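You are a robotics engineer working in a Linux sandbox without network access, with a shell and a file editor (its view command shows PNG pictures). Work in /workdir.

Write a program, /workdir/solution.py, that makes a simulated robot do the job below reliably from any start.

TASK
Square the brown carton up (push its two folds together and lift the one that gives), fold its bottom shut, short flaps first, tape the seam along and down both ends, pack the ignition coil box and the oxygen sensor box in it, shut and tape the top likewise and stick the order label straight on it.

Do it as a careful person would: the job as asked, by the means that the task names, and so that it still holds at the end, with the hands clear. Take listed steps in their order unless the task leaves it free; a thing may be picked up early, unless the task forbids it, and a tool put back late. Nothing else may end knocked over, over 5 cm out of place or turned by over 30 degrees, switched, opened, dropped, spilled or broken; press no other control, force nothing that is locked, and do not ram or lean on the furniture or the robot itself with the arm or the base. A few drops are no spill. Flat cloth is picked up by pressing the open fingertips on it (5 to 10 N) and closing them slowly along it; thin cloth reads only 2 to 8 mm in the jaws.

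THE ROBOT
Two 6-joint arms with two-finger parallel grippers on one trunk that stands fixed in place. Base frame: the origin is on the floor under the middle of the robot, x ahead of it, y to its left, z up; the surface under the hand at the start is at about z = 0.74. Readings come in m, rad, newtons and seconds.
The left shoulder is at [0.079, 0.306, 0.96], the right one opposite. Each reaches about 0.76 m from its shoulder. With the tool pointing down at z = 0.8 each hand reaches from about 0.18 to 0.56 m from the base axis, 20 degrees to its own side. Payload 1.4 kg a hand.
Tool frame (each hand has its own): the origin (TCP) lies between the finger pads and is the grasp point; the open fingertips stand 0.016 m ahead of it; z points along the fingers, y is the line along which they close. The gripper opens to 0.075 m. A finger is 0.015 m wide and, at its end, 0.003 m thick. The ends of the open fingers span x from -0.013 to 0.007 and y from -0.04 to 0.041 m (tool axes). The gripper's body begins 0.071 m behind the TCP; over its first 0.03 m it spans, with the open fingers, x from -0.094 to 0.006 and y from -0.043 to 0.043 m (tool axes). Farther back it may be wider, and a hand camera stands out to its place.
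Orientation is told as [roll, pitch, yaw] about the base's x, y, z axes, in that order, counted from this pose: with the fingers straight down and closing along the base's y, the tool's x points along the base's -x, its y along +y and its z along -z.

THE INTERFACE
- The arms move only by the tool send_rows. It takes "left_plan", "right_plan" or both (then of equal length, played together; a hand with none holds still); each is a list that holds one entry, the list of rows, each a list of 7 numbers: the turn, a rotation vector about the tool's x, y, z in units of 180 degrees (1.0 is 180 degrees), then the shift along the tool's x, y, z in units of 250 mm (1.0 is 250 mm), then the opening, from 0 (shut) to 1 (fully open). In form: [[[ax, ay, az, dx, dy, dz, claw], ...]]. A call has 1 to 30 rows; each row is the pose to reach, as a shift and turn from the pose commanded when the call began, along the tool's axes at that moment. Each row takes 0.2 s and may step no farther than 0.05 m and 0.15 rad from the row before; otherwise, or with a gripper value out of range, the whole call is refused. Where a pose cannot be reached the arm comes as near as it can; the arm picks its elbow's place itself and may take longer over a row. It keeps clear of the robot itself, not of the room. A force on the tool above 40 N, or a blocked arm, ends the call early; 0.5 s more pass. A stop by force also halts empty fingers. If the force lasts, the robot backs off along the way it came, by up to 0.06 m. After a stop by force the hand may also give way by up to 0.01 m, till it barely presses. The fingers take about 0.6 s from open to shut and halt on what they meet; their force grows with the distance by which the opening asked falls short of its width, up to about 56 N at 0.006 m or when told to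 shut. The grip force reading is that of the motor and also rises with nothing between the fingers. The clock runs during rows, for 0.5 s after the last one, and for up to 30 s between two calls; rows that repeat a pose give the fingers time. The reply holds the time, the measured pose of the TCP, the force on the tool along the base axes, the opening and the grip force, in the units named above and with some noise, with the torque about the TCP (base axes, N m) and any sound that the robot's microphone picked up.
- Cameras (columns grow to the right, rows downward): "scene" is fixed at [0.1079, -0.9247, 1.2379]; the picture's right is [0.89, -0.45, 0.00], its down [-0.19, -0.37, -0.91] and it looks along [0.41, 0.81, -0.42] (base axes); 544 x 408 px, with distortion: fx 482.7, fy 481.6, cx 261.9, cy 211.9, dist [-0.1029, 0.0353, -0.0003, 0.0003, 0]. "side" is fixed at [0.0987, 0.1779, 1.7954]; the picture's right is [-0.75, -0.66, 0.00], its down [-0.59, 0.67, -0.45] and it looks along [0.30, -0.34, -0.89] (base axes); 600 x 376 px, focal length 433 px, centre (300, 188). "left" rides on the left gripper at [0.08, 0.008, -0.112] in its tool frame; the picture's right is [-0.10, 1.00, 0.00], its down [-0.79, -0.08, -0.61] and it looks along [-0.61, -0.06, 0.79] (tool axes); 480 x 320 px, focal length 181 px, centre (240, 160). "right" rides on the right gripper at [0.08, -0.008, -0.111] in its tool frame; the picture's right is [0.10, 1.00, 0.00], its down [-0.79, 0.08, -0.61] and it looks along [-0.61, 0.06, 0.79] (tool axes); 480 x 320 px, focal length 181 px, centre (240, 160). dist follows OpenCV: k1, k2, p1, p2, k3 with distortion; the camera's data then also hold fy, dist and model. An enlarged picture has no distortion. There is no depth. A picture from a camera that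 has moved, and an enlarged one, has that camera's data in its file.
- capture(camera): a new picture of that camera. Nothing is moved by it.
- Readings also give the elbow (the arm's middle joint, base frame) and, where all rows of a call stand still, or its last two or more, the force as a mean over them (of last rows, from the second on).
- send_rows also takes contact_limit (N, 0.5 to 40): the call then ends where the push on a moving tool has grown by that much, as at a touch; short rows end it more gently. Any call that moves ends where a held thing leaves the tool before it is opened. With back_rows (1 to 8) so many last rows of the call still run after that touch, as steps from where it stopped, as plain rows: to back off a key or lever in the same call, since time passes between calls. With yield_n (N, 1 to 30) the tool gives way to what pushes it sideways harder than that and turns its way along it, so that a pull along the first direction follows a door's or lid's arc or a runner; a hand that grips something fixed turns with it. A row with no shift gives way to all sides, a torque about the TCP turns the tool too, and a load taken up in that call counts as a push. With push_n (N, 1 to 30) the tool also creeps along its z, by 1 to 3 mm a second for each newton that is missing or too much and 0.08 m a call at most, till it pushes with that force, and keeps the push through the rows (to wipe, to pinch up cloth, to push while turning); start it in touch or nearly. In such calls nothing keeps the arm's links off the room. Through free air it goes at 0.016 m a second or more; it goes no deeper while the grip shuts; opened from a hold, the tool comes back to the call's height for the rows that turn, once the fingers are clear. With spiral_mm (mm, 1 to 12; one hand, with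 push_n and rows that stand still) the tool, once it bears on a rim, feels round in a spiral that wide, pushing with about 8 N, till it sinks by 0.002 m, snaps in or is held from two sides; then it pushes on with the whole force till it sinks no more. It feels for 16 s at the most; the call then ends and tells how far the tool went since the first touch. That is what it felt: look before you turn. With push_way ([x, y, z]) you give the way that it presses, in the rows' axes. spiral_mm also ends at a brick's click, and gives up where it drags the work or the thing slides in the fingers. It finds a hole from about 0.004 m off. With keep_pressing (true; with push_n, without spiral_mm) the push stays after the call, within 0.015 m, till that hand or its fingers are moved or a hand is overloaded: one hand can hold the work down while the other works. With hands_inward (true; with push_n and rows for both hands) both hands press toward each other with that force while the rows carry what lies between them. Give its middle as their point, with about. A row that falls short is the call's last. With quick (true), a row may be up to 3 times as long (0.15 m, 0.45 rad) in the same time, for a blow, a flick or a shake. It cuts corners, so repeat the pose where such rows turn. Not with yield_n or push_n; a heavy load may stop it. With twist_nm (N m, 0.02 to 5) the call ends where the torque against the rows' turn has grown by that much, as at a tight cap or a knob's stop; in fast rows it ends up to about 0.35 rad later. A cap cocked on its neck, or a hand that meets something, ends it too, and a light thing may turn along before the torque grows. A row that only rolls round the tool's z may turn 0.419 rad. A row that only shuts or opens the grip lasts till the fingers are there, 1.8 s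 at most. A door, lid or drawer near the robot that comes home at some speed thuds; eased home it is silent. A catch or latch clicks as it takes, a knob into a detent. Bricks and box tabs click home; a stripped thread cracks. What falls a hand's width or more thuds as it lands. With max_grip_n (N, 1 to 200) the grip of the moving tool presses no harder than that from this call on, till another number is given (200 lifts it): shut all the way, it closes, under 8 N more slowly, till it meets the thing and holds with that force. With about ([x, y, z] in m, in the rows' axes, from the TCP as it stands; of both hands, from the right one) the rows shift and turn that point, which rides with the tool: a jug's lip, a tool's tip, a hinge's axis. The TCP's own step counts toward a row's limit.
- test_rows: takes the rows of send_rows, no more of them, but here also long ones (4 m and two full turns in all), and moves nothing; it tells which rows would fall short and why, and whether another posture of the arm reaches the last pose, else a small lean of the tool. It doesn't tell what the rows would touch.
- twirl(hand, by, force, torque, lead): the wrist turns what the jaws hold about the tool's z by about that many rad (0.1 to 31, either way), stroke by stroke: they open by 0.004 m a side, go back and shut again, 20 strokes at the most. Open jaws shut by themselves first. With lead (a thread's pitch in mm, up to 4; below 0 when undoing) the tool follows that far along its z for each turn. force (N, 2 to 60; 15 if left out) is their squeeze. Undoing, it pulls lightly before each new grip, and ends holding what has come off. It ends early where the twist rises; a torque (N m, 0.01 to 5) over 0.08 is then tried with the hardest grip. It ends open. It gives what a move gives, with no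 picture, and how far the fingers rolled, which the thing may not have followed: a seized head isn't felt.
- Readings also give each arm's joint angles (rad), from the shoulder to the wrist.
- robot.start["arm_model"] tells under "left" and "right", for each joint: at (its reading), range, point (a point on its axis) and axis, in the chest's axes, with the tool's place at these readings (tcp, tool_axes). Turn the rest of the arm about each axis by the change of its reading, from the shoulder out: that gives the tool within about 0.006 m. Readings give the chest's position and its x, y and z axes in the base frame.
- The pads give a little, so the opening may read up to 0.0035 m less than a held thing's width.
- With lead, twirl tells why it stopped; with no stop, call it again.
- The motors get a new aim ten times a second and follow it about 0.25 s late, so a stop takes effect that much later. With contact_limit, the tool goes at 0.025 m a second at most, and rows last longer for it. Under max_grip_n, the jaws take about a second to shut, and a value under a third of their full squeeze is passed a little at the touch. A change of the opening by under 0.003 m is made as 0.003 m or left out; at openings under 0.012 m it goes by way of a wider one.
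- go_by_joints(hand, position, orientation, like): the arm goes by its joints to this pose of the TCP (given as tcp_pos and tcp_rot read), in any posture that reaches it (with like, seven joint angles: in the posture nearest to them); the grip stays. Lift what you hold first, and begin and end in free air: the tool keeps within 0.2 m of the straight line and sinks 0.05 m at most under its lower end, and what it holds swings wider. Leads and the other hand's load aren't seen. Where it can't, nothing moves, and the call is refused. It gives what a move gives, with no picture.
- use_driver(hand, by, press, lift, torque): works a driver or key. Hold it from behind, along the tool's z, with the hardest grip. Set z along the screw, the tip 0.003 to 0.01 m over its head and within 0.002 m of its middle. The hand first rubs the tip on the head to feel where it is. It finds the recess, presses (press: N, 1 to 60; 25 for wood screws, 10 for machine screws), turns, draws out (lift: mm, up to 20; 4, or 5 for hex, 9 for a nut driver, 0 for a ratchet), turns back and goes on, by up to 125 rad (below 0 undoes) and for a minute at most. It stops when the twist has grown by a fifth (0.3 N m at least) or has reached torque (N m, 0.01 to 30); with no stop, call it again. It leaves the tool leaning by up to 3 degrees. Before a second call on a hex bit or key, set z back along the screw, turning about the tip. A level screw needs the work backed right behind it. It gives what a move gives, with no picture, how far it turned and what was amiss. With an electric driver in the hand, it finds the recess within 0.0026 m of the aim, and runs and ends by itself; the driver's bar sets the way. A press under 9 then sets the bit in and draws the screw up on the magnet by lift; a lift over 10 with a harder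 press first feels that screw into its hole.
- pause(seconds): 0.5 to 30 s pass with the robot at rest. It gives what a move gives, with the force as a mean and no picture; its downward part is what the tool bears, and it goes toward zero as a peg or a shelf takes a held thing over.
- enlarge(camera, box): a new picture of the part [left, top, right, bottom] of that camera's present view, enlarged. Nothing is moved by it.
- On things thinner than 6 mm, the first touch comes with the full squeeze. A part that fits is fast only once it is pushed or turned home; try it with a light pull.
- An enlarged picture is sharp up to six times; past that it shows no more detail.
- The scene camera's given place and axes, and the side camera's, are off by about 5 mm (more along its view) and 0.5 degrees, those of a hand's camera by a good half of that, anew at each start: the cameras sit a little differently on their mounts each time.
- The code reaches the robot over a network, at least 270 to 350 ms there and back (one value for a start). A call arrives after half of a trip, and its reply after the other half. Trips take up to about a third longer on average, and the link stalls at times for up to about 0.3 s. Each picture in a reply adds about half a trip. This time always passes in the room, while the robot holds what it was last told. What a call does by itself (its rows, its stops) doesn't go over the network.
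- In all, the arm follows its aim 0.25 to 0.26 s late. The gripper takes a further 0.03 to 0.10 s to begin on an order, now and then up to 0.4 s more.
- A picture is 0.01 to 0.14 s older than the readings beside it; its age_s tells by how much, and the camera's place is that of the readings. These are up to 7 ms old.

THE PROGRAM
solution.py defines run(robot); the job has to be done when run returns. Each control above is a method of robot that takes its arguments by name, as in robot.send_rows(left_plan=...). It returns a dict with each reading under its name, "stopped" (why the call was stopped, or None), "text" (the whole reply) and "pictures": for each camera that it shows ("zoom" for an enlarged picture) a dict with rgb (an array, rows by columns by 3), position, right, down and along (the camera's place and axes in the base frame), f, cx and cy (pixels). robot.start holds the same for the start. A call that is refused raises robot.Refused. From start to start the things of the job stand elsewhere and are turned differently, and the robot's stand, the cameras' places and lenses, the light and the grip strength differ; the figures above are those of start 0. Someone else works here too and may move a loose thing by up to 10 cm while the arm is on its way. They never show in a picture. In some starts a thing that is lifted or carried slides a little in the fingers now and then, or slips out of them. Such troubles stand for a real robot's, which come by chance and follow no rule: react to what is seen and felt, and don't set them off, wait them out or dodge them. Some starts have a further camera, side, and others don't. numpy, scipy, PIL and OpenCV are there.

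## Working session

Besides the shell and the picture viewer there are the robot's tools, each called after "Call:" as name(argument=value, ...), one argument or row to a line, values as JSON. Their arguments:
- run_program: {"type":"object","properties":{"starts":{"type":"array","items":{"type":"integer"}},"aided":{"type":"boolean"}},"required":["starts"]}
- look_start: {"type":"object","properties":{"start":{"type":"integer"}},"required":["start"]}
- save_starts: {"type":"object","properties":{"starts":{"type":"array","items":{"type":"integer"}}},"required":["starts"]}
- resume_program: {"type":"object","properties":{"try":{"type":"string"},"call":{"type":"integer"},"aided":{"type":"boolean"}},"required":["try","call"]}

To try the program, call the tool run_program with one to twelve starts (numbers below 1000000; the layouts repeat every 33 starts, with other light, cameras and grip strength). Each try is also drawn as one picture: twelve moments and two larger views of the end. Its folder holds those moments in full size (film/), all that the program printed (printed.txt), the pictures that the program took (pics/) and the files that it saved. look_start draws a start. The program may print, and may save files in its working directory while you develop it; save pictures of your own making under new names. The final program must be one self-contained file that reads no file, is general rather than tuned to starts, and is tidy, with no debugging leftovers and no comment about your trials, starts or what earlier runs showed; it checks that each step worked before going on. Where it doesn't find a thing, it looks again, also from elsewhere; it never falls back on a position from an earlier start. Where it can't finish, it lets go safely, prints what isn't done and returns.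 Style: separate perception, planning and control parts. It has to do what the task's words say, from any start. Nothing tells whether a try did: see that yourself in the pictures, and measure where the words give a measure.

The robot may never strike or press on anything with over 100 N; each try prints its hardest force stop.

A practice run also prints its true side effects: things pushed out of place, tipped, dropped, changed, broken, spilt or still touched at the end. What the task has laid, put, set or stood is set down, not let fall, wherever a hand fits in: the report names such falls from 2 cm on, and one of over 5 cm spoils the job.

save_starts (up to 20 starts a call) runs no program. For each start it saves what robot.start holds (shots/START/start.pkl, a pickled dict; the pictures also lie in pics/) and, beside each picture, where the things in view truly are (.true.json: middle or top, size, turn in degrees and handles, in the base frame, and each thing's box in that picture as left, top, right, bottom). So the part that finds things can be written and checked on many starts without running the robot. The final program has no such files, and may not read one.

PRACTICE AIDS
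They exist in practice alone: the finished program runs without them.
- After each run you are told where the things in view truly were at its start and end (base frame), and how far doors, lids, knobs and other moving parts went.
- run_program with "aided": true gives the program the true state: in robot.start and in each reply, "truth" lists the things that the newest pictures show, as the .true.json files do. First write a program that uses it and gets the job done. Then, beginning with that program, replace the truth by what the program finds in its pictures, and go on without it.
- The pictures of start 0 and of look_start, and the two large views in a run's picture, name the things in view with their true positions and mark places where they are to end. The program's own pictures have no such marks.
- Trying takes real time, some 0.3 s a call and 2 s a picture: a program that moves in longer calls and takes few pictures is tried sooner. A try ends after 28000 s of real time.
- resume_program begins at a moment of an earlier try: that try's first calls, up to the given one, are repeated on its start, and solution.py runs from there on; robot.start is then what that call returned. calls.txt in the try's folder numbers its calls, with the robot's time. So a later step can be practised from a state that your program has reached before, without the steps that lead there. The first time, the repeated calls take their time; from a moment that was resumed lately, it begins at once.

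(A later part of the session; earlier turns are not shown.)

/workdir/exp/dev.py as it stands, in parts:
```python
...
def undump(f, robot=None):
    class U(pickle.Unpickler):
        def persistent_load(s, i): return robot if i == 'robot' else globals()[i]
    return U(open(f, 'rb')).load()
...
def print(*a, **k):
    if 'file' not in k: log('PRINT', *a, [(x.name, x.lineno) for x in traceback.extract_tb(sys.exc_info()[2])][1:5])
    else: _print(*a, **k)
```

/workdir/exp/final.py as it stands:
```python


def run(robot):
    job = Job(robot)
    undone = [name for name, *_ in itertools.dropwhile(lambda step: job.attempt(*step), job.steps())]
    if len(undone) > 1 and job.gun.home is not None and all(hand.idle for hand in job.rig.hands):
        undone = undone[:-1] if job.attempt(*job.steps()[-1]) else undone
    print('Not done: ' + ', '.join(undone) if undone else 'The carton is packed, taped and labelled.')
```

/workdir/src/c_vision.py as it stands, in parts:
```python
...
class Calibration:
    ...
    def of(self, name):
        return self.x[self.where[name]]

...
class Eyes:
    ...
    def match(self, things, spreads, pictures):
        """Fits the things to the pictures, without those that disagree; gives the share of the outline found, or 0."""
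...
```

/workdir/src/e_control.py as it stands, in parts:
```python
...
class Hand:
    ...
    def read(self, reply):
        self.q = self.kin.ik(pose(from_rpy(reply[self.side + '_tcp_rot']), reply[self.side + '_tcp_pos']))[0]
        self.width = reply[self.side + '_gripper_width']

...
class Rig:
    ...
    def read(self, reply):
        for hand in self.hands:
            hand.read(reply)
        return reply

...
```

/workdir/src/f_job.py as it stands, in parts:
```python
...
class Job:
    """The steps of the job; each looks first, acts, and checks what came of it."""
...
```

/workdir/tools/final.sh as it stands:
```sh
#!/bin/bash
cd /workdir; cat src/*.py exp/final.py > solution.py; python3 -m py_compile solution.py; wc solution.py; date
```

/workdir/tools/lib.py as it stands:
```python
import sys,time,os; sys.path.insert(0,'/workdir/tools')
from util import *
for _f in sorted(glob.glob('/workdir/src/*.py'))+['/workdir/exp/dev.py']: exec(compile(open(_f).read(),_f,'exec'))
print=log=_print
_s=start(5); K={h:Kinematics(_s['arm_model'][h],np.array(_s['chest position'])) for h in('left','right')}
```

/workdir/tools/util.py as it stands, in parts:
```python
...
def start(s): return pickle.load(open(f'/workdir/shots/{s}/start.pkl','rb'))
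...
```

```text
truly, at the end (base frame, m): brown carton middle [0.362, -0.159, 0.742], turned -91.0 degrees; ignition coil box middle [0.342, 0.225, 0.762], turned -71.0 degrees; brown carton inside top [0.317, -0.158, 0.818], turned -91.0 degrees; oxygen sensor box middle [0.366, 0.058, 0.76], turned 12.0 degrees; order label middle [0.48, 0.223, 0.815], turned -80.0 degrees; brown carton back wall middle [0.359, -0.309, 0.751], turned to 178.0 degrees (shut 90.0, open 0.0); brown carton back bottom flap middle [0.27, -0.307, 0.751], turned to 0.0 degrees (shut 90.0, open 0.0); brown carton back top flap middle [0.447, -0.311, 0.751], turned to 0.0 degrees (shut 90.0, open 0.0); red tape gun middle [0.437, -0.577, 0.769], turned 8.0 degrees; label feeder middle [0.513, 0.229, 0.777], turned -80.0 degrees; brown carton front bottom flap middle [0.273, -0.157, 0.742], turned to 0.0 degrees (shut 90.0, open 0.0); brown carton left wall middle [0.363, -0.129, 0.748], turned to 2.0 degrees (shut 90.0, open 0.0); brown carton left bottom flap middle [0.278, -0.127, 0.748], turned to 0.0 degrees (shut 90.0, open 0.0); brown carton front top flap middle [0.451, -0.161, 0.742], turned to 0.0 degrees (shut 90.0, open 0.0); brown carton left top flap middle [0.447, -0.131, 0.748], turned to 0.0 degrees (shut 90.0, open 0.0)
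truly, parts that move: brown carton left wall turns from 90 (shut) to 0 (open) degrees: 2 at the start, 2 to 2 on the way, 2 at the end; brown carton front bottom flap turns from 90 (shut) to 0 (open) degrees: 0 at the start, 0 to 0 on the way, 0 at the end; brown carton left bottom flap turns from 90 (shut) to 0 (open) degrees: 0 at the start, 0 to 0 on the way, 0 at the end; brown carton back wall turns from 90 (shut) to 0 (open) degrees: 178 at the start, 178 to 178 on the way, 178 at the end; brown carton back bottom flap turns from 90 (shut) to 0 (open) degrees: 0 at the start, 0 to 0 on the way, 0 at the end; brown carton front top flap turns from 90 (shut) to 0 (open) degrees: 0 at the start, 0 to 0 on the way, 0 at the end; brown carton left top flap turns from 90 (shut) to 0 (open) degrees: 0 at the start, 0 to 0 on the way, 0 at the end; brown carton back top flap turns from 90 (shut) to 0 (open) degrees: 0 at the start, 0 to 0 on the way, 0 at the end
Traceback (most recent call last):
  File "solution.py", line 2324, in run
    undone = [name for name, *_ in itertools.dropwhile(lambda step: job.attempt(*step), job.steps())]
                                   ~~~~~~~~~~~~~~~~~~~^^^^^^^^^^^^^^^^^^^^^^^^^^^^^^^^^^^^^^^^^^^^^^
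  File "solution.py", line 2324, in <lambda>
    undone = [name for name, *_ in itertools.dropwhile(lambda step: job.attempt(*step), job.steps())]
                                                                    ~~~~~~~~~~~^^^^^^^
  File "solution.py", line 1827, in attempt
    if succeeds(name, step, *arguments):
       ~~~~~~~~^^^^^^^^^^^^^^^^^^^^^^^^
  File "solution.py", line 1686, in succeeds
    action(*arguments)
    ~~~~~~^^^^^^^^^^^^
  File "solution.py", line 1838, in survey
    pictures = self.look_round(things)
  File "solution.py", line 1794, in look_round
    pictures = pictures[-4:] + [self.eyes.picture(camera) for camera in self.eyes.first]
                                ~~~~~~~~~~~~~~~~~^^^^^^^^
  File "solution.py", line 927, in picture
    picture = self.place(Picture(self.robot.capture(camera=camera)['pictures'][camera], camera), blocks)
  File "solution.py", line 911, in place
    self.calibration.aim(picture)
    ~~~~~~~~~~~~~~~~~~~~^^^^^^^^^
  File "solution.py", line 884, in aim
    H = self.slopes(picture.camera, *picture.arm, T[:3, 3])
  File "solution.py", line 875, in slopes
    H[:, self.where[side][:self.BASE.stop]] = np.hstack([J, J, (J * torque).reshape(6, 2, 3).sum(2), np.eye(6, 3)])
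    ~^^^^^^^^^^^^^^^^^^^^^^^^^^^^^^^^^^^^^^
ValueError: shape mismatch: value array of shape (6,17) could not be broadcast to indexing result of shape (6,11)

start 209: the program crashed; ended at 9 s after 6 calls; force stops 0; side effects: none; picture: runs/073_start209/film.png
truly, at the start (base frame, m): brown carton middle [0.355, -0.04, 0.742], turned -67.0 degrees; ignition coil box middle [0.275, 0.216, 0.762], turned -95.0 degrees; brown carton inside top [0.314, -0.057, 0.818], turned -67.0 degrees; oxygen sensor box middle [0.367, 0.208, 0.76], turned -94.0 degrees; order label middle [0.49, 0.258, 0.815], turned -81.0 degrees; brown carton left bottom flap middle [0.265, -0.045, 0.748], turned to 0.0 degrees (shut 90.0, open 0.0); brown carton front bottom flap middle [0.273, -0.074, 0.742], turned to 0.0 degrees (shut 90.0, open 0.0); brown carton left wall middle [0.344, -0.012, 0.748], turned to 2.0 degrees (shut 90.0, open 0.0); brown carton back bottom flap middle [0.331, -0.213, 0.751], turned to 0.0 degrees (shut 90.0, open 0.0); brown carton left top flap middle [0.422, 0.02, 0.748], turned to 0.0 degrees (shut 90.0, open 0.0); brown carton back wall middle [0.413, -0.179, 0.751], turned to 178.0 degrees (shut 90.0, open 0.0); label feeder middle [0.522, 0.263, 0.777], turned -81.0 degrees; brown carton front top flap middle [0.438, -0.006, 0.742], turned to 0.0 degrees (shut 90.0, open 0.0); brown carton right bottom flap middle [0.346, -0.239, 0.744], turned to -0.0 degrees (shut 90.0, open 0.0); brown carton right wall middle [0.424, -0.207, 0.744], turned to 2.0 degrees (shut 90.0, open 0.0); brown carton back top flap middle [0.495, -0.145, 0.751], turned to 0.0 degrees (shut 90.0, open 0.0)
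truly, at the end (base frame, m): brown carton middle [0.355, -0.04, 0.742], turned -67.0 degrees; ignition coil box middle [0.275, 0.216, 0.762], turned -95.0 degrees; brown carton inside top [0.314, -0.057, 0.818], turned -67.0 degrees; oxygen sensor box middle [0.367, 0.208, 0.76], turned -94.0 degrees; order label middle [0.49, 0.258, 0.815], turned -81.0 degrees; red tape gun middle [0.381, -0.531, 0.769], turned 0.0 degrees; label feeder middle [0.522, 0.263, 0.777], turned -81.0 degrees; brown carton left wall middle [0.344, -0.012, 0.748], turned to 2.0 degrees (shut 90.0, open 0.0); brown carton left top flap middle [0.422, 0.02, 0.748], turned to 0.0 degrees (shut 90.0, open 0.0); brown carton right bottom flap middle [0.346, -0.239, 0.744], turned to -0.0 degrees (shut 90.0, open 0.0); brown carton back bottom flap middle [0.331, -0.213, 0.751], turned to 0.0 degrees (shut 90.0, open 0.0); brown carton left bottom flap middle [0.265, -0.045, 0.748], turned to 0.0 degrees (shut 90.0, open 0.0); brown carton front top flap middle [0.438, -0.006, 0.742], turned to 0.0 degrees (shut 90.0, open 0.0); brown carton right wall middle [0.424, -0.207, 0.744], turned to 2.0 degrees (shut 90.0, open 0.0); brown carton front bottom flap middle [0.273, -0.074, 0.742], turned to 0.0 degrees (shut 90.0, open 0.0); brown carton back wall middle [0.413, -0.179, 0.751], turned to 178.0 degrees (shut 90.0, open 0.0)
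truly, parts that move: brown carton left bottom flap turns from 90 (shut) to 0 (open) degrees: 0 at the start, 0 to 0 on the way, 0 at the end; brown carton front bottom flap turns from 90 (shut) to 0 (open) degrees: 0 at the start, 0 to 0 on the way, 0 at the end; brown carton left wall turns from 90 (shut) to 0 (open) degrees: 2 at the start, 2 to 2 on the way, 2 at the end; brown carton back bottom flap turns from 90 (shut) to 0 (open) degrees: 0 at the start, 0 to 0 on the way, 0 at the end; brown carton left top flap turns from 90 (shut) to 0 (open) degrees: 0 at the start, 0 to 0 on the way, 0 at the end; brown carton back wall turns from 90 (shut) to 0 (open) degrees: 178 at the start, 178 to 178 on the way, 178 at the end; brown carton front top flap turns from 90 (shut) to 0 (open) degrees: 0 at the start, 0 to 0 on the way, 0 at the end; brown carton right bottom flap turns from 90 (shut) to 0 (open) degrees: -0 at the start, -0 to -0 on the way, -0 at the end
Traceback (most recent call last):
  File "solution.py", line 2324, in run
    undone = [name for name, *_ in itertools.dropwhile(lambda step: job.attempt(*step), job.steps())]
                                   ~~~~~~~~~~~~~~~~~~~^^^^^^^^^^^^^^^^^^^^^^^^^^^^^^^^^^^^^^^^^^^^^^
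  File "solution.py", line 2324, in <lambda>
    undone = [name for name, *_ in itertools.dropwhile(lambda step: job.attempt(*step), job.steps())]
                                                                    ~~~~~~~~~~~^^^^^^^
  File "solution.py", line 1827, in attempt
    if succeeds(name, step, *arguments):
       ~~~~~~~~^^^^^^^^^^^^^^^^^^^^^^^^
  File "solution.py", line 1686, in succeeds
    action(*arguments)
    ~~~~~~^^^^^^^^^^^^
  File "solution.py", line 1838, in survey
    pictures = self.look_round(things)
  File "solution.py", line 1794, in look_round
    pictures = pictures[-4:] + [self.eyes.picture(camera) for camera in self.eyes.first]
                                ~~~~~~~~~~~~~~~~~^^^^^^^^
  File "solution.py", line 927, in picture
    picture = self.place(Picture(self.robot.capture(camera=camera)['pictures'][camera], camera), blocks)
  File "solution.py", line 911, in place
    self.calibration.aim(picture)
    ~~~~~~~~~~~~~~~~~~~~^^^^^^^^^
  File "solution.py", line 884, in aim
    H = self.slopes(picture.camera, *picture.arm, T[:3, 3])
  File "solution.py", line 875, in slopes
    H[:, self.where[side][:self.BASE.stop]] = np.hstack([J, J, (J * torque).reshape(6, 2, 3).sum(2), np.eye(6, 3)])
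    ~^^^^^^^^^^^^^^^^^^^^^^^^^^^^^^^^^^^^^^
ValueError: shape mismatch: value array of shape (6,17) could not be broadcast to indexing result of shape (6,11)

start 211: the program crashed; ended at 9 s after 6 calls; force stops 0; side effects: none; picture: runs/073_start211/film.png
truly, at the start (base frame, m): brown carton middle [0.407, -0.147, 0.742], turned -106.0 degrees; ignition coil box middle [0.535, 0.071, 0.762], turned -91.0 degrees; brown carton inside top [0.364, -0.134, 0.818], turned -106.0 degrees; oxygen sensor box middle [0.316, 0.153, 0.76], turned 83.0 degrees; order label middle [0.425, 0.237, 0.815], turned -83.0 degrees; label feeder middle [0.458, 0.241, 0.777], turned -83.0 degrees; brown carton front bottom flap middle [0.322, -0.122, 0.742], turned to 0.0 degrees (shut 90.0, open 0.0); brown carton left bottom flap middle [0.334, -0.094, 0.748], turned to 0.0 degrees (shut 90.0, open 0.0); brown carton left wall middle [0.416, -0.118, 0.748], turned to 2.0 degrees (shut 90.0, open 0.0); brown carton back wall middle [0.365, -0.291, 0.751], turned to 178.0 degrees (shut 90.0, open 0.0); brown carton back bottom flap middle [0.28, -0.266, 0.751], turned to 0.0 degrees (shut 90.0, open 0.0); brown carton front top flap middle [0.492, -0.172, 0.742], turned to 0.0 degrees (shut 90.0, open 0.0); brown carton left top flap middle [0.497, -0.142, 0.748], turned to 0.0 degrees (shut 90.0, open 0.0); brown carton back top flap middle [0.45, -0.316, 0.751], turned to 0.0 degrees (shut 90.0, open 0.0); red tape gun middle [0.473, -0.476, 0.769], turned -15.0 degrees; leaflet middle [0.723, -0.099, 0.873], turned -89.0 degrees
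truly, at the end (base frame, m): brown carton middle [0.407, -0.147, 0.742], turned -106.0 degrees; ignition coil box middle [0.535, 0.071, 0.762], turned -91.0 degrees; brown carton inside top [0.364, -0.134, 0.818], turned -106.0 degrees; oxygen sensor box middle [0.316, 0.153, 0.76], turned 83.0 degrees; order label middle [0.425, 0.237, 0.815], turned -83.0 degrees; label feeder middle [0.458, 0.241, 0.777], turned -83.0 degrees; brown carton back wall middle [0.365, -0.291, 0.751], turned to 178.0 degrees (shut 90.0, open 0.0); red tape gun middle [0.473, -0.476, 0.769], turned -15.0 degrees; brown carton back bottom flap middle [0.28, -0.266, 0.751], turned to 0.0 degrees (shut 90.0, open 0.0); brown carton back top flap middle [0.45, -0.316, 0.751], turned to 0.0 degrees (shut 90.0, open 0.0); brown carton left bottom flap middle [0.334, -0.094, 0.748], turned to 0.0 degrees (shut 90.0, open 0.0); brown carton front bottom flap middle [0.322, -0.122, 0.742], turned to 0.0 degrees (shut 90.0, open 0.0); brown carton front top flap middle [0.492, -0.172, 0.742], turned to 0.0 degrees (shut 90.0, open 0.0); brown carton left wall middle [0.416, -0.118, 0.748], turned to 2.0 degrees (shut 90.0, open 0.0)
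truly, parts that move: brown carton front bottom flap turns from 90 (shut) to 0 (open) degrees: 0 at the start, 0 to 0 on the way, 0 at the end; brown carton left bottom flap turns from 90 (shut) to 0 (open) degrees: 0 at the start, 0 to 0 on the way, 0 at the end; brown carton left wall turns from 90 (shut) to 0 (open) degrees: 2 at the start, 2 to 2 on the way, 2 at the end; brown carton back wall turns from 90 (shut) to 0 (open) degrees: 178 at the start, 178 to 178 on the way, 178 at the end; brown carton back bottom flap turns from 90 (shut) to 0 (open) degrees: 0 at the start, 0 to 0 on the way, 0 at the end; brown carton front top flap turns from 90 (shut) to 0 (open) degrees: 0 at the start, 0 to 0 on the way, 0 at the end; brown carton left top flap turns from 90 (shut) to 0 (open) degrees: 0 at the start, 0 to 0 on the way, 0 at the end; brown carton back top flap turns from 90 (shut) to 0 (open) degrees: 0 at the start, 0 to 0 on the way, 0 at the end
Traceback (most recent call last):
  File "solution.py", line 2324, in run
    undone = [name for name, *_ in itertools.dropwhile(lambda step: job.attempt(*step), job.steps())]
                                   ~~~~~~~~~~~~~~~~~~~^^^^^^^^^^^^^^^^^^^^^^^^^^^^^^^^^^^^^^^^^^^^^^
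  File "solution.py", line 2324, in <lambda>
    undone = [name for name, *_ in itertools.dropwhile(lambda step: job.attempt(*step), job.steps())]
                                                                    ~~~~~~~~~~~^^^^^^^
  File "solution.py", line 1827, in attempt
    if succeeds(name, step, *arguments):
       ~~~~~~~~^^^^^^^^^^^^^^^^^^^^^^^^
  File "solution.py", line 1686, in succeeds
    action(*arguments)
    ~~~~~~^^^^^^^^^^^^
  File "solution.py", line 1838, in survey
    pictures = self.look_round(things)
  File "solution.py", line 1794, in look_round
    pictures = pictures[-4:] + [self.eyes.picture(camera) for camera in self.eyes.first]
                                ~~~~~~~~~~~~~~~~~^^^^^^^^
  File "solution.py", line 927, in picture
    picture = self.place(Picture(self.robot.capture(camera=camera)['pictures'][camera], camera), blocks)
  File "solution.py", line 911, in place
    self.calibration.aim(picture)
    ~~~~~~~~~~~~~~~~~~~~^^^^^^^^^
  File "solution.py", line 884, in aim
    H = self.slopes(picture.camera, *picture.arm, T[:3, 3])
  File "solution.py", line 875, in slopes
    H[:, self.where[side][:self.BASE.stop]] = np.hstack([J, J, (J * torque).reshape(6, 2, 3).sum(2), np.eye(6, 3)])
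    ~^^^^^^^^^^^^^^^^^^^^^^^^^^^^^^^^^^^^^^
ValueError: shape mismatch: value array of shape (6,17) could not be broadcast to indexing result of shape (6,11)

start 227: the program crashed; ended at 8 s after 6 calls; force stops 0; side effects: none; picture: runs/073_start227/film.png
truly, at the start (base frame, m): brown carton middle [0.502, -0.283, 0.742], turned -89.0 degrees; ignition coil box middle [0.361, -0.031, 0.762], turned 23.0 degrees; brown carton inside top [0.458, -0.284, 0.818], turned -89.0 degrees; oxygen sensor box middle [0.598, -0.014, 0.76], turned -169.0 degrees; order label middle [0.459, 0.135, 0.815], turned -99.0 degrees; brown carton left bottom flap middle [0.417, -0.254, 0.748], turned to 0.0 degrees (shut 90.0, open 0.0); brown carton front bottom flap middle [0.414, -0.284, 0.742], turned to 0.0 degrees (shut 90.0, open 0.0); brown carton back bottom flap middle [0.416, -0.434, 0.751], turned to 0.0 degrees (shut 90.0, open 0.0); brown carton left wall middle [0.502, -0.253, 0.748], turned to 2.0 degrees (shut 90.0, open 0.0); brown carton right bottom flap middle [0.42, -0.464, 0.744], turned to -0.0 degrees (shut 90.0, open 0.0); label feeder middle [0.491, 0.13, 0.777], turned -99.0 degrees; brown carton back wall middle [0.504, -0.433, 0.751], turned to 178.0 degrees (shut 90.0, open 0.0); brown carton right wall middle [0.505, -0.463, 0.744], turned to 2.0 degrees (shut 90.0, open 0.0); brown carton left top flap middle [0.587, -0.252, 0.748], turned to 0.0 degrees (shut 90.0, open 0.0); brown carton front top flap middle [0.591, -0.282, 0.742], turned to 0.0 degrees (shut 90.0, open 0.0); brown carton back top flap middle [0.593, -0.432, 0.751], turned to 0.0 degrees (shut 90.0, open 0.0)
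truly, at the end (base frame, m): brown carton middle [0.502, -0.283, 0.742], turned -89.0 degrees; ignition coil box middle [0.361, -0.031, 0.762], turned 23.0 degrees; brown carton inside top [0.458, -0.284, 0.818], turned -89.0 degrees; oxygen sensor box middle [0.598, -0.014, 0.76], turned -169.0 degrees; order label middle [0.459, 0.135, 0.815], turned -99.0 degrees; brown carton back bottom flap middle [0.416, -0.434, 0.751], turned to 0.0 degrees (shut 90.0, open 0.0); brown carton right bottom flap middle [0.42, -0.464, 0.744], turned to -0.0 degrees (shut 90.0, open 0.0); label feeder middle [0.491, 0.13, 0.777], turned -99.0 degrees; brown carton back wall middle [0.504, -0.433, 0.751], turned to 178.0 degrees (shut 90.0, open 0.0); brown carton front bottom flap middle [0.414, -0.284, 0.742], turned to 0.0 degrees (shut 90.0, open 0.0); brown carton right wall middle [0.505, -0.463, 0.744], turned to 2.0 degrees (shut 90.0, open 0.0); brown carton left bottom flap middle [0.417, -0.254, 0.748], turned to 0.0 degrees (shut 90.0, open 0.0); brown carton left wall middle [0.502, -0.253, 0.748], turned to 2.0 degrees (shut 90.0, open 0.0); brown carton back top flap middle [0.593, -0.432, 0.751], turned to 0.0 degrees (shut 90.0, open 0.0); brown carton right top flap middle [0.59, -0.462, 0.744], turned to -0.0 degrees (shut 90.0, open 0.0); red tape gun middle [0.524, -0.643, 0.769], turned -10.0 degrees
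truly, parts that move: brown carton left bottom flap turns from 90 (shut) to 0 (open) degrees: 0 at the start, 0 to 0 on the way, 0 at the end; brown carton front bottom flap turns from 90 (shut) to 0 (open) degrees: 0 at the start, 0 to 0 on the way, 0 at the end; brown carton back bottom flap turns from 90 (shut) to 0 (open) degrees: 0 at the start, 0 to 0 on the way, 0 at the end; brown carton left wall turns from 90 (shut) to 0 (open) degrees: 2 at the start, 2 to 2 on the way, 2 at the end; brown carton right bottom flap turns from 90 (shut) to 0 (open) degrees: -0 at the start, -0 to -0 on the way, -0 at the end; brown carton back wall turns from 90 (shut) to 0 (open) degrees: 178 at the start, 178 to 178 on the way, 178 at the end; brown carton right wall turns from 90 (shut) to 0 (open) degrees: 2 at the start, 2 to 2 on the way, 2 at the end; brown carton left top flap turns from 90 (shut) to 0 (open) degrees: 0 at the start, 0 to 0 on the way, 0 at the end
Traceback (most recent call last):
  File "solution.py", line 2324, in run
    undone = [name for name, *_ in itertools.dropwhile(lambda step: job.attempt(*step), job.steps())]
                                   ~~~~~~~~~~~~~~~~~~~^^^^^^^^^^^^^^^^^^^^^^^^^^^^^^^^^^^^^^^^^^^^^^
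  File "solution.py", line 2324, in <lambda>
    undone = [name for name, *_ in itertools.dropwhile(lambda step: job.attempt(*step), job.steps())]
                                                                    ~~~~~~~~~~~^^^^^^^
  File "solution.py", line 1827, in attempt
    if succeeds(name, step, *arguments):
       ~~~~~~~~^^^^^^^^^^^^^^^^^^^^^^^^
  File "solution.py", line 1686, in succeeds
    action(*arguments)
    ~~~~~~^^^^^^^^^^^^
  File "solution.py", line 1838, in survey
    pictures = self.look_round(things)
  File "solution.py", line 1794, in look_round
    pictures = pictures[-4:] + [self.eyes.picture(camera) for camera in self.eyes.first]
                                ~~~~~~~~~~~~~~~~~^^^^^^^^
  File "solution.py", line 927, in picture
    picture = self.place(Picture(self.robot.capture(camera=camera)['pictures'][camera], camera), blocks)
  File "solution.py", line 911, in place
    self.calibration.aim(picture)
    ~~~~~~~~~~~~~~~~~~~~^^^^^^^^^
  File "solution.py", line 884, in aim
    H = self.slopes(picture.camera, *picture.arm, T[:3, 3])
  File "solution.py", line 875, in slopes
    H[:, self.where[side][:self.BASE.stop]] = np.hstack([J, J, (J * torque).reshape(6, 2, 3).sum(2), np.eye(6, 3)])
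    ~^^^^^^^^^^^^^^^^^^^^^^^^^^^^^^^^^^^^^^
ValueError: shape mismatch: value array of shape (6,17) could not be broadcast to indexing result of shape (6,11)
```

```bash
cd /workdir && sed -i 's/np.hstack(\[J, J, (J \* torque)/np.hstack([J, (J * torque)/' src/c_vision.py && grep -n "MOUNT\|DRIFT\|\.first\b" src/*.py exp/dev.py | grep -v "self.first\[\|eyes.first\|in self.first\|self.first = {" ; cat > tools/smoke.py <<'E'
"""vision smoke test: refit stored looks with a fresh calibration"""
exec(open('/workdir/tools/lib.py').read())
m=type('R',(),{'start':start(5)})(); job=Job(m)
for f in sorted(glob.glob('/workdir/runs/071_start132/m0*.pkl'))[:60:3]:
    things,spreads,pictures,cal,truth=undump(f)
    r=job.eyes.match(things,spreads,pictures); print(f[-8:-4],things[-1].name[:6],'%.2f'%r,end=' | ')
print(np.degrees(job.eyes.calibration.of('right')[:6]),np.degrees(cal.x[23:29]+cal.x[29:35]))
E
OMP_NUM_THREADS=1 python3 tools/smoke.py; tools/final.sh
```

```text
m001 carton 1.00 | m004 order  1.00 | m007 leafle 0.98 | m010 tape g 0.93 | m013 tape g 0.93 | m016 oxygen 1.00 | m019 carton 1.00 | m022 carton 0.96 | m025 carton 0.98 | m028 carton 0.93 | m031 carton 0.98 | m034 carton 0.96 | m037 order  0.89 | m040 tape g 0.88 | m043 tape g 0.85 | m046 tape g 0.88 | m049 oxygen 1.00 | m052 leafle 0.97 | m055 igniti 1.00 | m058 tape g 0.90 | [ 0.058 -1.694  2.055  0.486 -0.463  1.106] [ 0.111 -1.56   1.604  0.946 -0.449  1.093]
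  2327  13851 116170 solution.py
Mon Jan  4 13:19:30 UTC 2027
```

Call:
run_program(
  starts=[233,234,235,236,237,238,239,240,241,242,244,260],
)

```text
start 233: the program ran to its end; ended at 1228 s after 483 calls; force stops 0; side effects: none; picture: runs/074_start233/film.png
truly, at the start (base frame, m): ignition coil box middle [0.455, 0.0, 0.762], turned -40.0 degrees; brown carton inside top [0.493, -0.214, 0.818], turned -128.0 degrees; oxygen sensor box middle [0.501, 0.156, 0.76], turned 51.0 degrees; order label middle [0.686, 0.059, 0.815], turned -113.0 degrees; brown carton back bottom flap middle [0.365, -0.304, 0.751], turned to 0.0 degrees (shut 90.0, open 0.0); brown carton front bottom flap middle [0.459, -0.187, 0.742], turned to 0.0 degrees (shut 90.0, open 0.0); brown carton left bottom flap middle [0.48, -0.166, 0.748], turned to 0.0 degrees (shut 90.0, open 0.0); brown carton back wall middle [0.435, -0.36, 0.751], turned to 178.0 degrees (shut 90.0, open 0.0); brown carton left wall middle [0.547, -0.218, 0.748], turned to 2.0 degrees (shut 90.0, open 0.0); brown carton back top flap middle [0.505, -0.415, 0.751], turned to 0.0 degrees (shut 90.0, open 0.0); brown carton front top flap middle [0.598, -0.297, 0.742], turned to 0.0 degrees (shut 90.0, open 0.0); brown carton left top flap middle [0.613, -0.271, 0.748], turned to 0.0 degrees (shut 90.0, open 0.0)
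truly, at the end (base frame, m): brown carton middle [0.462, -0.054, 0.792], turned -40.0 degrees; order label middle [0.392, -0.14, 0.845], turned -129.0 degrees; brown carton back top flap middle [0.39, -0.144, 0.843], turned to 90.3 degrees (shut 90.0, open 0.0); brown carton right top flap middle [0.466, -0.158, 0.839], turned to 90.0 degrees (shut 90.0, open 0.0); brown carton back wall middle [0.365, -0.173, 0.792], turned to 91.1 degrees (shut 90.0, open 0.0); brown carton left top flap middle [0.361, -0.069, 0.839], turned to 90.0 degrees (shut 90.0, open 0.0); brown carton front top flap middle [0.437, -0.083, 0.843], turned to 90.2 degrees (shut 90.0, open 0.0); brown carton right wall middle [0.495, -0.182, 0.792], turned to 88.9 degrees (shut 90.0, open 0.0); brown carton left wall middle [0.332, -0.045, 0.792], turned to 88.9 degrees (shut 90.0, open 0.0)
truly, parts that move: brown carton back bottom flap turns from 90 (shut) to 0 (open) degrees: 0 at the start, -10.2 to 90.3 on the way, 90 at the end; brown carton front bottom flap turns from 90 (shut) to 0 (open) degrees: 0 at the start, -0.4 to 90.3 on the way, 90 at the end; brown carton left bottom flap turns from 90 (shut) to 0 (open) degrees: 0 at the start, 0 to 134.8 on the way, 89.7 at the end; brown carton back wall turns from 90 (shut) to 0 (open) degrees: 178 at the start, 45 to 178 on the way, 91.1 at the end; brown carton left wall turns from 90 (shut) to 0 (open) degrees: 2 at the start, 2 to 135 on the way, 88.9 at the end; brown carton back top flap turns from 90 (shut) to 0 (open) degrees: 0 at the start, -0.7 to 90.3 on the way, 90.3 at the end; brown carton front top flap turns from 90 (shut) to 0 (open) degrees: 0 at the start, -11 to 90.3 on the way, 90.2 at the end; brown carton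 left top flap turns from 90 (shut) to 0 (open) degrees: 0 at the start, 0 to 127.2 on the way, 90 at the end
Trying to make room: stopped in row 4 (left hand): the held thing left the tool; the commanded pose is now the measured one
The carton is packed, taped and labelled.

start 234: the program ran to its end; ended at 1136 s after 423 calls; force stops 0; side effects: none; picture: runs/074_start234/film.png
truly, at the start (base frame, m): brown carton middle [0.512, 0.005, 0.742], turned -96.0 degrees; ignition coil box middle [0.389, 0.324, 0.762], turned 121.0 degrees; brown carton inside top [0.468, 0.01, 0.818], turned -96.0 degrees; oxygen sensor box middle [0.353, 0.149, 0.76], turned 93.0 degrees; order label middle [0.514, 0.231, 0.815], turned -89.0 degrees; label feeder middle [0.547, 0.232, 0.777], turned -89.0 degrees; brown carton left bottom flap middle [0.431, 0.044, 0.748], turned to 0.0 degrees (shut 90.0, open 0.0); brown carton back bottom flap middle [0.409, -0.135, 0.751], turned to 0.0 degrees (shut 90.0, open 0.0); brown carton front bottom flap middle [0.424, 0.014, 0.742], turned to 0.0 degrees (shut 90.0, open 0.0); brown carton left wall middle [0.515, 0.035, 0.748], turned to 2.0 degrees (shut 90.0, open 0.0); brown carton back wall middle [0.497, -0.144, 0.751], turned to 178.0 degrees (shut 90.0, open 0.0); brown carton left top flap middle [0.6, 0.027, 0.748], turned to 0.0 degrees (shut 90.0, open 0.0); brown carton front top flap middle [0.601, -0.003, 0.742], turned to 0.0 degrees (shut 90.0, open 0.0); brown carton back top flap middle [0.586, -0.153, 0.751], turned to 0.0 degrees (shut 90.0, open 0.0)
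truly, at the end (base frame, m): brown carton middle [0.467, -0.055, 0.792], turned -40.0 degrees; order label middle [0.391, -0.141, 0.845], turned -129.0 degrees; brown carton back top flap middle [0.394, -0.145, 0.843], turned to 90.3 degrees (shut 90.0, open 0.0); brown carton right top flap middle [0.471, -0.159, 0.839], turned to 90.0 degrees (shut 90.0, open 0.0); brown carton back wall middle [0.37, -0.174, 0.792], turned to 90.7 degrees (shut 90.0, open 0.0); brown carton left top flap middle [0.366, -0.071, 0.839], turned to 90.0 degrees (shut 90.0, open 0.0); brown carton front top flap middle [0.442, -0.085, 0.843], turned to 90.2 degrees (shut 90.0, open 0.0); brown carton right wall middle [0.5, -0.184, 0.792], turned to 89.3 degrees (shut 90.0, open 0.0); brown carton left wall middle [0.336, -0.046, 0.792], turned to 89.3 degrees (shut 90.0, open 0.0); red tape gun middle [0.528, -0.528, 0.769], turned 8.0 degrees; label feeder middle [0.547, 0.232, 0.777], turned -89.0 degrees
truly, parts that move: brown carton left bottom flap turns from 90 (shut) to 0 (open) degrees: 0 at the start, 0 to 134.6 on the way, 89.7 at the end; brown carton back bottom flap turns from 90 (shut) to 0 (open) degrees: 0 at the start, -10.5 to 90.3 on the way, 90 at the end; brown carton front bottom flap turns from 90 (shut) to 0 (open) degrees: 0 at the start, -0.1 to 90.3 on the way, 90 at the end; brown carton left wall turns from 90 (shut) to 0 (open) degrees: 2 at the start, 2 to 135 on the way, 89.3 at the end; brown carton back wall turns from 90 (shut) to 0 (open) degrees: 178 at the start, 45 to 178 on the way, 90.7 at the end; brown carton left top flap turns from 90 (shut) to 0 (open) degrees: 0 at the start, 0 to 127.2 on the way, 90 at the end; brown carton front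 top flap turns from 90 (shut) to 0 (open) degrees: 0 at the start, -11.1 to 90.3 on the way, 90.2 at the end; brown carton back top flap turns from 90 (shut) to 0 (open) degrees: 0 at the start, -0.2 to 90.3 on the way, 90.3 at the end
The carton is packed, taped and labelled.

start 235: the program ran to its end; ended at 1453 s after 603 calls; force stops 0; side effects: none; picture: runs/074_start235/film.png
truly, at the start (base frame, m): brown carton middle [0.407, 0.028, 0.742], turned -101.0 degrees; ignition coil box middle [0.364, 0.204, 0.762], turned -164.0 degrees; brown carton inside top [0.363, 0.036, 0.818], turned -101.0 degrees; oxygen sensor box middle [0.566, 0.155, 0.76], turned 10.0 degrees; order label middle [0.607, 0.27, 0.815], turned -64.0 degrees; brown carton back bottom flap middle [0.291, -0.102, 0.751], turned to 0.0 degrees (shut 90.0, open 0.0); brown carton right bottom flap middle [0.289, -0.132, 0.744], turned to -0.0 degrees (shut 90.0, open 0.0); brown carton back wall middle [0.378, -0.119, 0.751], turned to 178.0 degrees (shut 90.0, open 0.0); brown carton front bottom flap middle [0.32, 0.045, 0.742], turned to 0.0 degrees (shut 90.0, open 0.0); brown carton left bottom flap middle [0.33, 0.074, 0.748], turned to 0.0 degrees (shut 90.0, open 0.0); brown carton left wall middle [0.413, 0.057, 0.748], turned to 2.0 degrees (shut 90.0, open 0.0); brown carton back top flap middle [0.465, -0.136, 0.751], turned to 0.0 degrees (shut 90.0, open 0.0); brown carton front top flap middle [0.494, 0.011, 0.742], turned to 0.0 degrees (shut 90.0, open 0.0); brown carton left top flap middle [0.496, 0.041, 0.748], turned to 0.0 degrees (shut 90.0, open 0.0); label feeder middle [0.637, 0.284, 0.777], turned -64.0 degrees
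truly, at the end (base frame, m): brown carton middle [0.469, -0.052, 0.792], turned -40.0 degrees; order label middle [0.399, -0.138, 0.845], turned -129.0 degrees; brown carton back top flap middle [0.397, -0.142, 0.843], turned to 90.2 degrees (shut 90.0, open 0.0); brown carton back wall middle [0.372, -0.171, 0.792], turned to 90.6 degrees (shut 90.0, open 0.0); brown carton right top flap middle [0.474, -0.155, 0.839], turned to 89.9 degrees (shut 90.0, open 0.0); brown carton left top flap middle [0.368, -0.067, 0.839], turned to 89.9 degrees (shut 90.0, open 0.0); brown carton front top flap middle [0.445, -0.081, 0.843], turned to 90.2 degrees (shut 90.0, open 0.0); brown carton right wall middle [0.503, -0.179, 0.792], turned to 89.4 degrees (shut 90.0, open 0.0); brown carton left wall middle [0.338, -0.043, 0.792], turned to 89.4 degrees (shut 90.0, open 0.0); red tape gun middle [0.538, -0.374, 0.769], turned 15.0 degrees; brown carton front bottom flap middle [0.445, -0.081, 0.742], turned to 90.0 degrees (shut 90.0, open 0.0)
truly, parts that move: brown carton back bottom flap turns from 90 (shut) to 0 (open) degrees: 0 at the start, -11.9 to 90.3 on the way, 90 at the end; brown carton right bottom flap turns from 90 (shut) to 0 (open) degrees: -0 at the start, -0 to 134.8 on the way, 89.7 at the end; brown carton back wall turns from 90 (shut) to 0 (open) degrees: 178 at the start, 45 to 178 on the way, 90.6 at the end; brown carton front bottom flap turns from 90 (shut) to 0 (open) degrees: 0 at the start, -0.5 to 90.3 on the way, 90 at the end; brown carton left bottom flap turns from 90 (shut) to 0 (open) degrees: 0 at the start, 0 to 133.1 on the way, 89.7 at the end; brown carton left wall turns from 90 (shut) to 0 (open) degrees: 2 at the start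, 2 to 135 on the way, 89.4 at the end; brown carton back top flap turns from 90 (shut) to 0 (open) degrees: 0 at the start, -0.2 to 90.3 on the way, 90.2 at the end; brown carton front top flap turns from 90 (shut) to 0 (open) degrees: 0 at the start, -10.3 to 90.3 on the way, 90.2 at the end
Trying to find the things: the leaflet is not to be seen
Trying to find the things: the leaflet is not to be seen
Trying to find the things: the leaflet is not to be seen
Trying to tape the bottom: stopped in row 6 (right hand): the held thing left the tool; the commanded pose is now the measured one
Trying to pack the second box: the oxygen sensor box is not in the jaws
The carton is packed, taped and labelled.

start 236: the program ran to its end; ended at 1238 s after 476 calls; force stops 0; side effects: none; picture: runs/074_start236/film.png
truly, at the start (base frame, m): brown carton middle [0.418, -0.184, 0.742], turned -85.0 degrees; ignition coil box middle [0.298, 0.121, 0.762], turned -90.0 degrees; brown carton inside top [0.374, -0.188, 0.818], turned -85.0 degrees; oxygen sensor box middle [0.505, 0.049, 0.76], turned -115.0 degrees; order label middle [0.619, 0.161, 0.815], turned -76.0 degrees; brown carton front bottom flap middle [0.33, -0.191, 0.742], turned to 0.0 degrees (shut 90.0, open 0.0); brown carton left bottom flap middle [0.331, -0.161, 0.748], turned to 0.0 degrees (shut 90.0, open 0.0); brown carton back bottom flap middle [0.342, -0.341, 0.751], turned to 0.0 degrees (shut 90.0, open 0.0); brown carton left wall middle [0.416, -0.154, 0.748], turned to 2.0 degrees (shut 90.0, open 0.0); brown carton back wall middle [0.43, -0.334, 0.751], turned to 178.0 degrees (shut 90.0, open 0.0); brown carton right bottom flap middle [0.348, -0.37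, 0.744], turned to -0.0 degrees (shut 90.0, open 0.0); brown carton right wall middle [0.433, -0.364, 0.744], turned to 2.0 degrees (shut 90.0, open 0.0); brown carton left top flap middle [0.501, -0.147, 0.748], turned to 0.0 degrees (shut 90.0, open 0.0); brown carton front top flap middle [0.507, -0.177, 0.742], turned to 0.0 degrees (shut 90.0, open 0.0); brown carton back top flap middle [0.519, -0.326, 0.751], turned to 0.0 degrees (shut 90.0, open 0.0); brown carton right top flap middle [0.518, -0.357, 0.744], turned to -0.0 degrees (shut 90.0, open 0.0)
truly, at the end (base frame, m): brown carton middle [0.462, -0.056, 0.792], turned -41.0 degrees; order label middle [0.384, -0.144, 0.845], turned -131.0 degrees; brown carton back top flap middle [0.388, -0.144, 0.843], turned to 90.2 degrees (shut 90.0, open 0.0); brown carton right top flap middle [0.464, -0.16, 0.839], turned to 89.9 degrees (shut 90.0, open 0.0); brown carton back wall middle [0.363, -0.173, 0.792], turned to 90.7 degrees (shut 90.0, open 0.0); brown carton left top flap middle [0.361, -0.069, 0.839], turned to 89.9 degrees (shut 90.0, open 0.0); brown carton front top flap middle [0.437, -0.085, 0.843], turned to 90.2 degrees (shut 90.0, open 0.0); brown carton right wall middle [0.493, -0.184, 0.792], turned to 89.3 degrees (shut 90.0, open 0.0); brown carton back bottom flap middle [0.388, -0.144, 0.742], turned to 90.0 degrees (shut 90.0, open 0.0); brown carton left wall middle [0.331, -0.045, 0.792], turned to 89.3 degrees (shut 90.0, open 0.0); red tape gun middle [0.503, -0.537, 0.769], turned 26.0 degrees
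truly, parts that move: brown carton front bottom flap turns from 90 (shut) to 0 (open) degrees: 0 at the start, -0.1 to 90.3 on the way, 90 at the end; brown carton left bottom flap turns from 90 (shut) to 0 (open) degrees: 0 at the start, 0 to 134.4 on the way, 89.7 at the end; brown carton back bottom flap turns from 90 (shut) to 0 (open) degrees: 0 at the start, -11.6 to 90.3 on the way, 90 at the end; brown carton left wall turns from 90 (shut) to 0 (open) degrees: 2 at the start, 2 to 135 on the way, 89.3 at the end; brown carton back wall turns from 90 (shut) to 0 (open) degrees: 178 at the start, 45 to 178 on the way, 90.7 at the end; brown carton right bottom flap turns from 90 (shut) to 0 (open) degrees: -0 at the start, -0 to 135.5 on the way, 89.7 at the end; brown carton right wall turns from 90 (shut) to 0 (open) degrees: 2 at the start, 2 to 135 on the way, 89.3 at the end; brown carton left top flap turns from 90 (shut) to 0 (open) degrees: 0 at the start, 0 to 127.2 on the way, 89.9 at the end
Trying to pack the first box: something holds the right hand back
The carton is packed, taped and labelled.

start 237: the program ran to its end; ended at 1363 s after 509 calls; force stops 0; side effects: none; picture: runs/074_start237/film.png
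truly, at the start (base frame, m): brown carton middle [0.459, 0.011, 0.742], turned -81.0 degrees; ignition coil box middle [0.447, 0.216, 0.762], turned 29.0 degrees; brown carton inside top [0.415, 0.004, 0.818], turned -81.0 degrees; oxygen sensor box middle [0.653, 0.096, 0.76], turned -155.0 degrees; order label middle [0.618, 0.226, 0.815], turned -94.0 degrees; brown carton left bottom flap middle [0.37, 0.027, 0.748], turned to 0.0 degrees (shut 90.0, open 0.0); brown carton front bottom flap middle [0.371, -0.003, 0.742], turned to 0.0 degrees (shut 90.0, open 0.0); brown carton left wall middle [0.454, 0.04, 0.748], turned to 2.0 degrees (shut 90.0, open 0.0); brown carton back bottom flap middle [0.395, -0.151, 0.751], turned to 0.0 degrees (shut 90.0, open 0.0); brown carton right bottom flap middle [0.404, -0.181, 0.744], turned to -0.0 degrees (shut 90.0, open 0.0); brown carton left top flap middle [0.538, 0.054, 0.748], turned to 0.0 degrees (shut 90.0, open 0.0); brown carton back wall middle [0.483, -0.137, 0.751], turned to 178.0 degrees (shut 90.0, open 0.0); brown carton front top flap middle [0.546, 0.025, 0.742], turned to 0.0 degrees (shut 90.0, open 0.0); brown carton right wall middle [0.487, -0.167, 0.744], turned to 2.0 degrees (shut 90.0, open 0.0); label feeder middle [0.651, 0.224, 0.777], turned -94.0 degrees; brown carton back top flap middle [0.57, -0.123, 0.751], turned to 0.0 degrees (shut 90.0, open 0.0)
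truly, at the end (base frame, m): brown carton middle [0.467, -0.054, 0.792], turned -40.0 degrees; order label middle [0.389, -0.14, 0.845], turned -130.0 degrees; brown carton back top flap middle [0.394, -0.143, 0.843], turned to 90.2 degrees (shut 90.0, open 0.0); brown carton back wall middle [0.369, -0.172, 0.792], turned to 90.8 degrees (shut 90.0, open 0.0); brown carton right top flap middle [0.47, -0.158, 0.839], turned to 89.9 degrees (shut 90.0, open 0.0); brown carton left top flap middle [0.366, -0.068, 0.839], turned to 89.9 degrees (shut 90.0, open 0.0); brown carton front top flap middle [0.442, -0.083, 0.843], turned to 90.2 degrees (shut 90.0, open 0.0); brown carton right wall middle [0.5, -0.182, 0.792], turned to 89.2 degrees (shut 90.0, open 0.0); brown carton back bottom flap middle [0.394, -0.143, 0.742], turned to 90.0 degrees (shut 90.0, open 0.0); brown carton left wall middle [0.337, -0.044, 0.792], turned to 89.2 degrees (shut 90.0, open 0.0); red tape gun middle [0.504, -0.462, 0.769], turned -18.0 degrees
truly, parts that move: brown carton left bottom flap turns from 90 (shut) to 0 (open) degrees: 0 at the start, 0 to 134.4 on the way, 89.7 at the end; brown carton front bottom flap turns from 90 (shut) to 0 (open) degrees: 0 at the start, -0.1 to 90.3 on the way, 90 at the end; brown carton left wall turns from 90 (shut) to 0 (open) degrees: 2 at the start, 2 to 135 on the way, 89.2 at the end; brown carton back bottom flap turns from 90 (shut) to 0 (open) degrees: 0 at the start, -10.9 to 90.3 on the way, 90 at the end; brown carton right bottom flap turns from 90 (shut) to 0 (open) degrees: -0 at the start, -0 to 136.5 on the way, 89.7 at the end; brown carton left top flap turns from 90 (shut) to 0 (open) degrees: 0 at the start, 0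 to 127.1 on the way, 89.9 at the end; brown carton back wall turns from 90 (shut) to 0 (open) degrees: 178 at the start, 45 to 178 on the way, 90.8 at the end; brown carton front top flap turns from 90 (shut) to 0 (open) degrees: 0 at the start, -11.7 to 90.3 on the way, 90.2 at the end
Trying to pack the first box: stopped in row 1 (left hand): the held thing left the tool; the commanded pose is now the measured one
Trying to pack the first box: something holds the right hand back
Trying to pack the first box: stopped in row 4 (right hand): the held thing left the tool; the commanded pose is now the measured one
The carton is packed, taped and labelled.

start 238: the program ran to its end; ended at 1260 s after 493 calls; force stops 0; side effects: none; picture: runs/074_start238/film.png
truly, at the start (base frame, m): ignition coil box middle [0.326, 0.003, 0.762], turned 90.0 degrees; brown carton inside top [0.44, -0.219, 0.818], turned -148.0 degrees; oxygen sensor box middle [0.446, -0.021, 0.76], turned -178.0 degrees; order label middle [0.527, 0.134, 0.815], turned -93.0 degrees; brown carton back wall middle [0.337, -0.337, 0.751], turned to 178.0 degrees (shut 90.0, open 0.0); brown carton back top flap middle [0.385, -0.412, 0.751], turned to 0.0 degrees (shut 90.0, open 0.0); brown carton back bottom flap middle [0.29, -0.261, 0.751], turned to 0.0 degrees (shut 90.0, open 0.0); brown carton right bottom flap middle [0.267, -0.281, 0.744], turned to -0.0 degrees (shut 90.0, open 0.0); brown carton left wall middle [0.49, -0.241, 0.748], turned to 2.0 degrees (shut 90.0, open 0.0); brown carton front top flap middle [0.511, -0.332, 0.742], turned to 0.0 degrees (shut 90.0, open 0.0); brown carton front bottom flap middle [0.417, -0.182, 0.742], turned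 to 0.0 degrees (shut 90.0, open 0.0); brown carton left top flap middle [0.535, -0.313, 0.748], turned to 0.0 degrees (shut 90.0, open 0.0); brown carton left bottom flap middle [0.444, -0.169, 0.748], turned to 0.0 degrees (shut 90.0, open 0.0); label feeder middle [0.56, 0.132, 0.777], turned -93.0 degrees; leaflet middle [0.721, -0.353, 0.873], turned -104.0 degrees; red tape gun middle [0.444, -0.685, 0.769], turned 10.0 degrees
truly, at the end (base frame, m): brown carton middle [0.472, -0.057, 0.792], turned -40.0 degrees; order label middle [0.401, -0.143, 0.845], turned -130.0 degrees; brown carton back top flap middle [0.4, -0.147, 0.843], turned to 90.2 degrees (shut 90.0, open 0.0); brown carton back wall middle [0.375, -0.177, 0.792], turned to 90.9 degrees (shut 90.0, open 0.0); brown carton right top flap middle [0.476, -0.161, 0.839], turned to 89.9 degrees (shut 90.0, open 0.0); brown carton left top flap middle [0.371, -0.073, 0.839], turned to 89.9 degrees (shut 90.0, open 0.0); brown carton front top flap middle [0.448, -0.087, 0.843], turned to 90.2 degrees (shut 90.0, open 0.0); brown carton right wall middle [0.506, -0.185, 0.792], turned to 89.1 degrees (shut 90.0, open 0.0); brown carton left wall middle [0.341, -0.049, 0.792], turned to 89.1 degrees (shut 90.0, open 0.0); label feeder middle [0.56, 0.132, 0.777], turned -93.0 degrees; leaflet middle [0.721, -0.353, 0.873], turned -104.0 degrees
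truly, parts that move: brown carton back wall turns from 90 (shut) to 0 (open) degrees: 178 at the start, 45 to 178 on the way, 90.9 at the end; brown carton back top flap turns from 90 (shut) to 0 (open) degrees: 0 at the start, -0.2 to 90.3 on the way, 90.2 at the end; brown carton back bottom flap turns from 90 (shut) to 0 (open) degrees: 0 at the start, -10.6 to 90.3 on the way, 90 at the end; brown carton right bottom flap turns from 90 (shut) to 0 (open) degrees: -0 at the start, -0 to 136.6 on the way, 89.7 at the end; brown carton left wall turns from 90 (shut) to 0 (open) degrees: 2 at the start, 2 to 135 on the way, 89.1 at the end; brown carton front top flap turns from 90 (shut) to 0 (open) degrees: 0 at the start, -10.2 to 90.3 on the way, 90.2 at the end; brown carton front bottom flap turns from 90 (shut) to 0 (open) degrees: 0 at the start, 0 to 90.3 on the way, 90 at the end; brown carton left top flap turns from 90 (shut) to 0 (open) degrees: 0 at the start, 0 to 127.3 on the way, 89.9 at the end
Trying to make room: something holds the left hand back
The carton is packed, taped and labelled.

start 239: the program ran to its end; ended at 1243 s after 472 calls; force stops 0; side effects: none; picture: runs/074_start239/film.png
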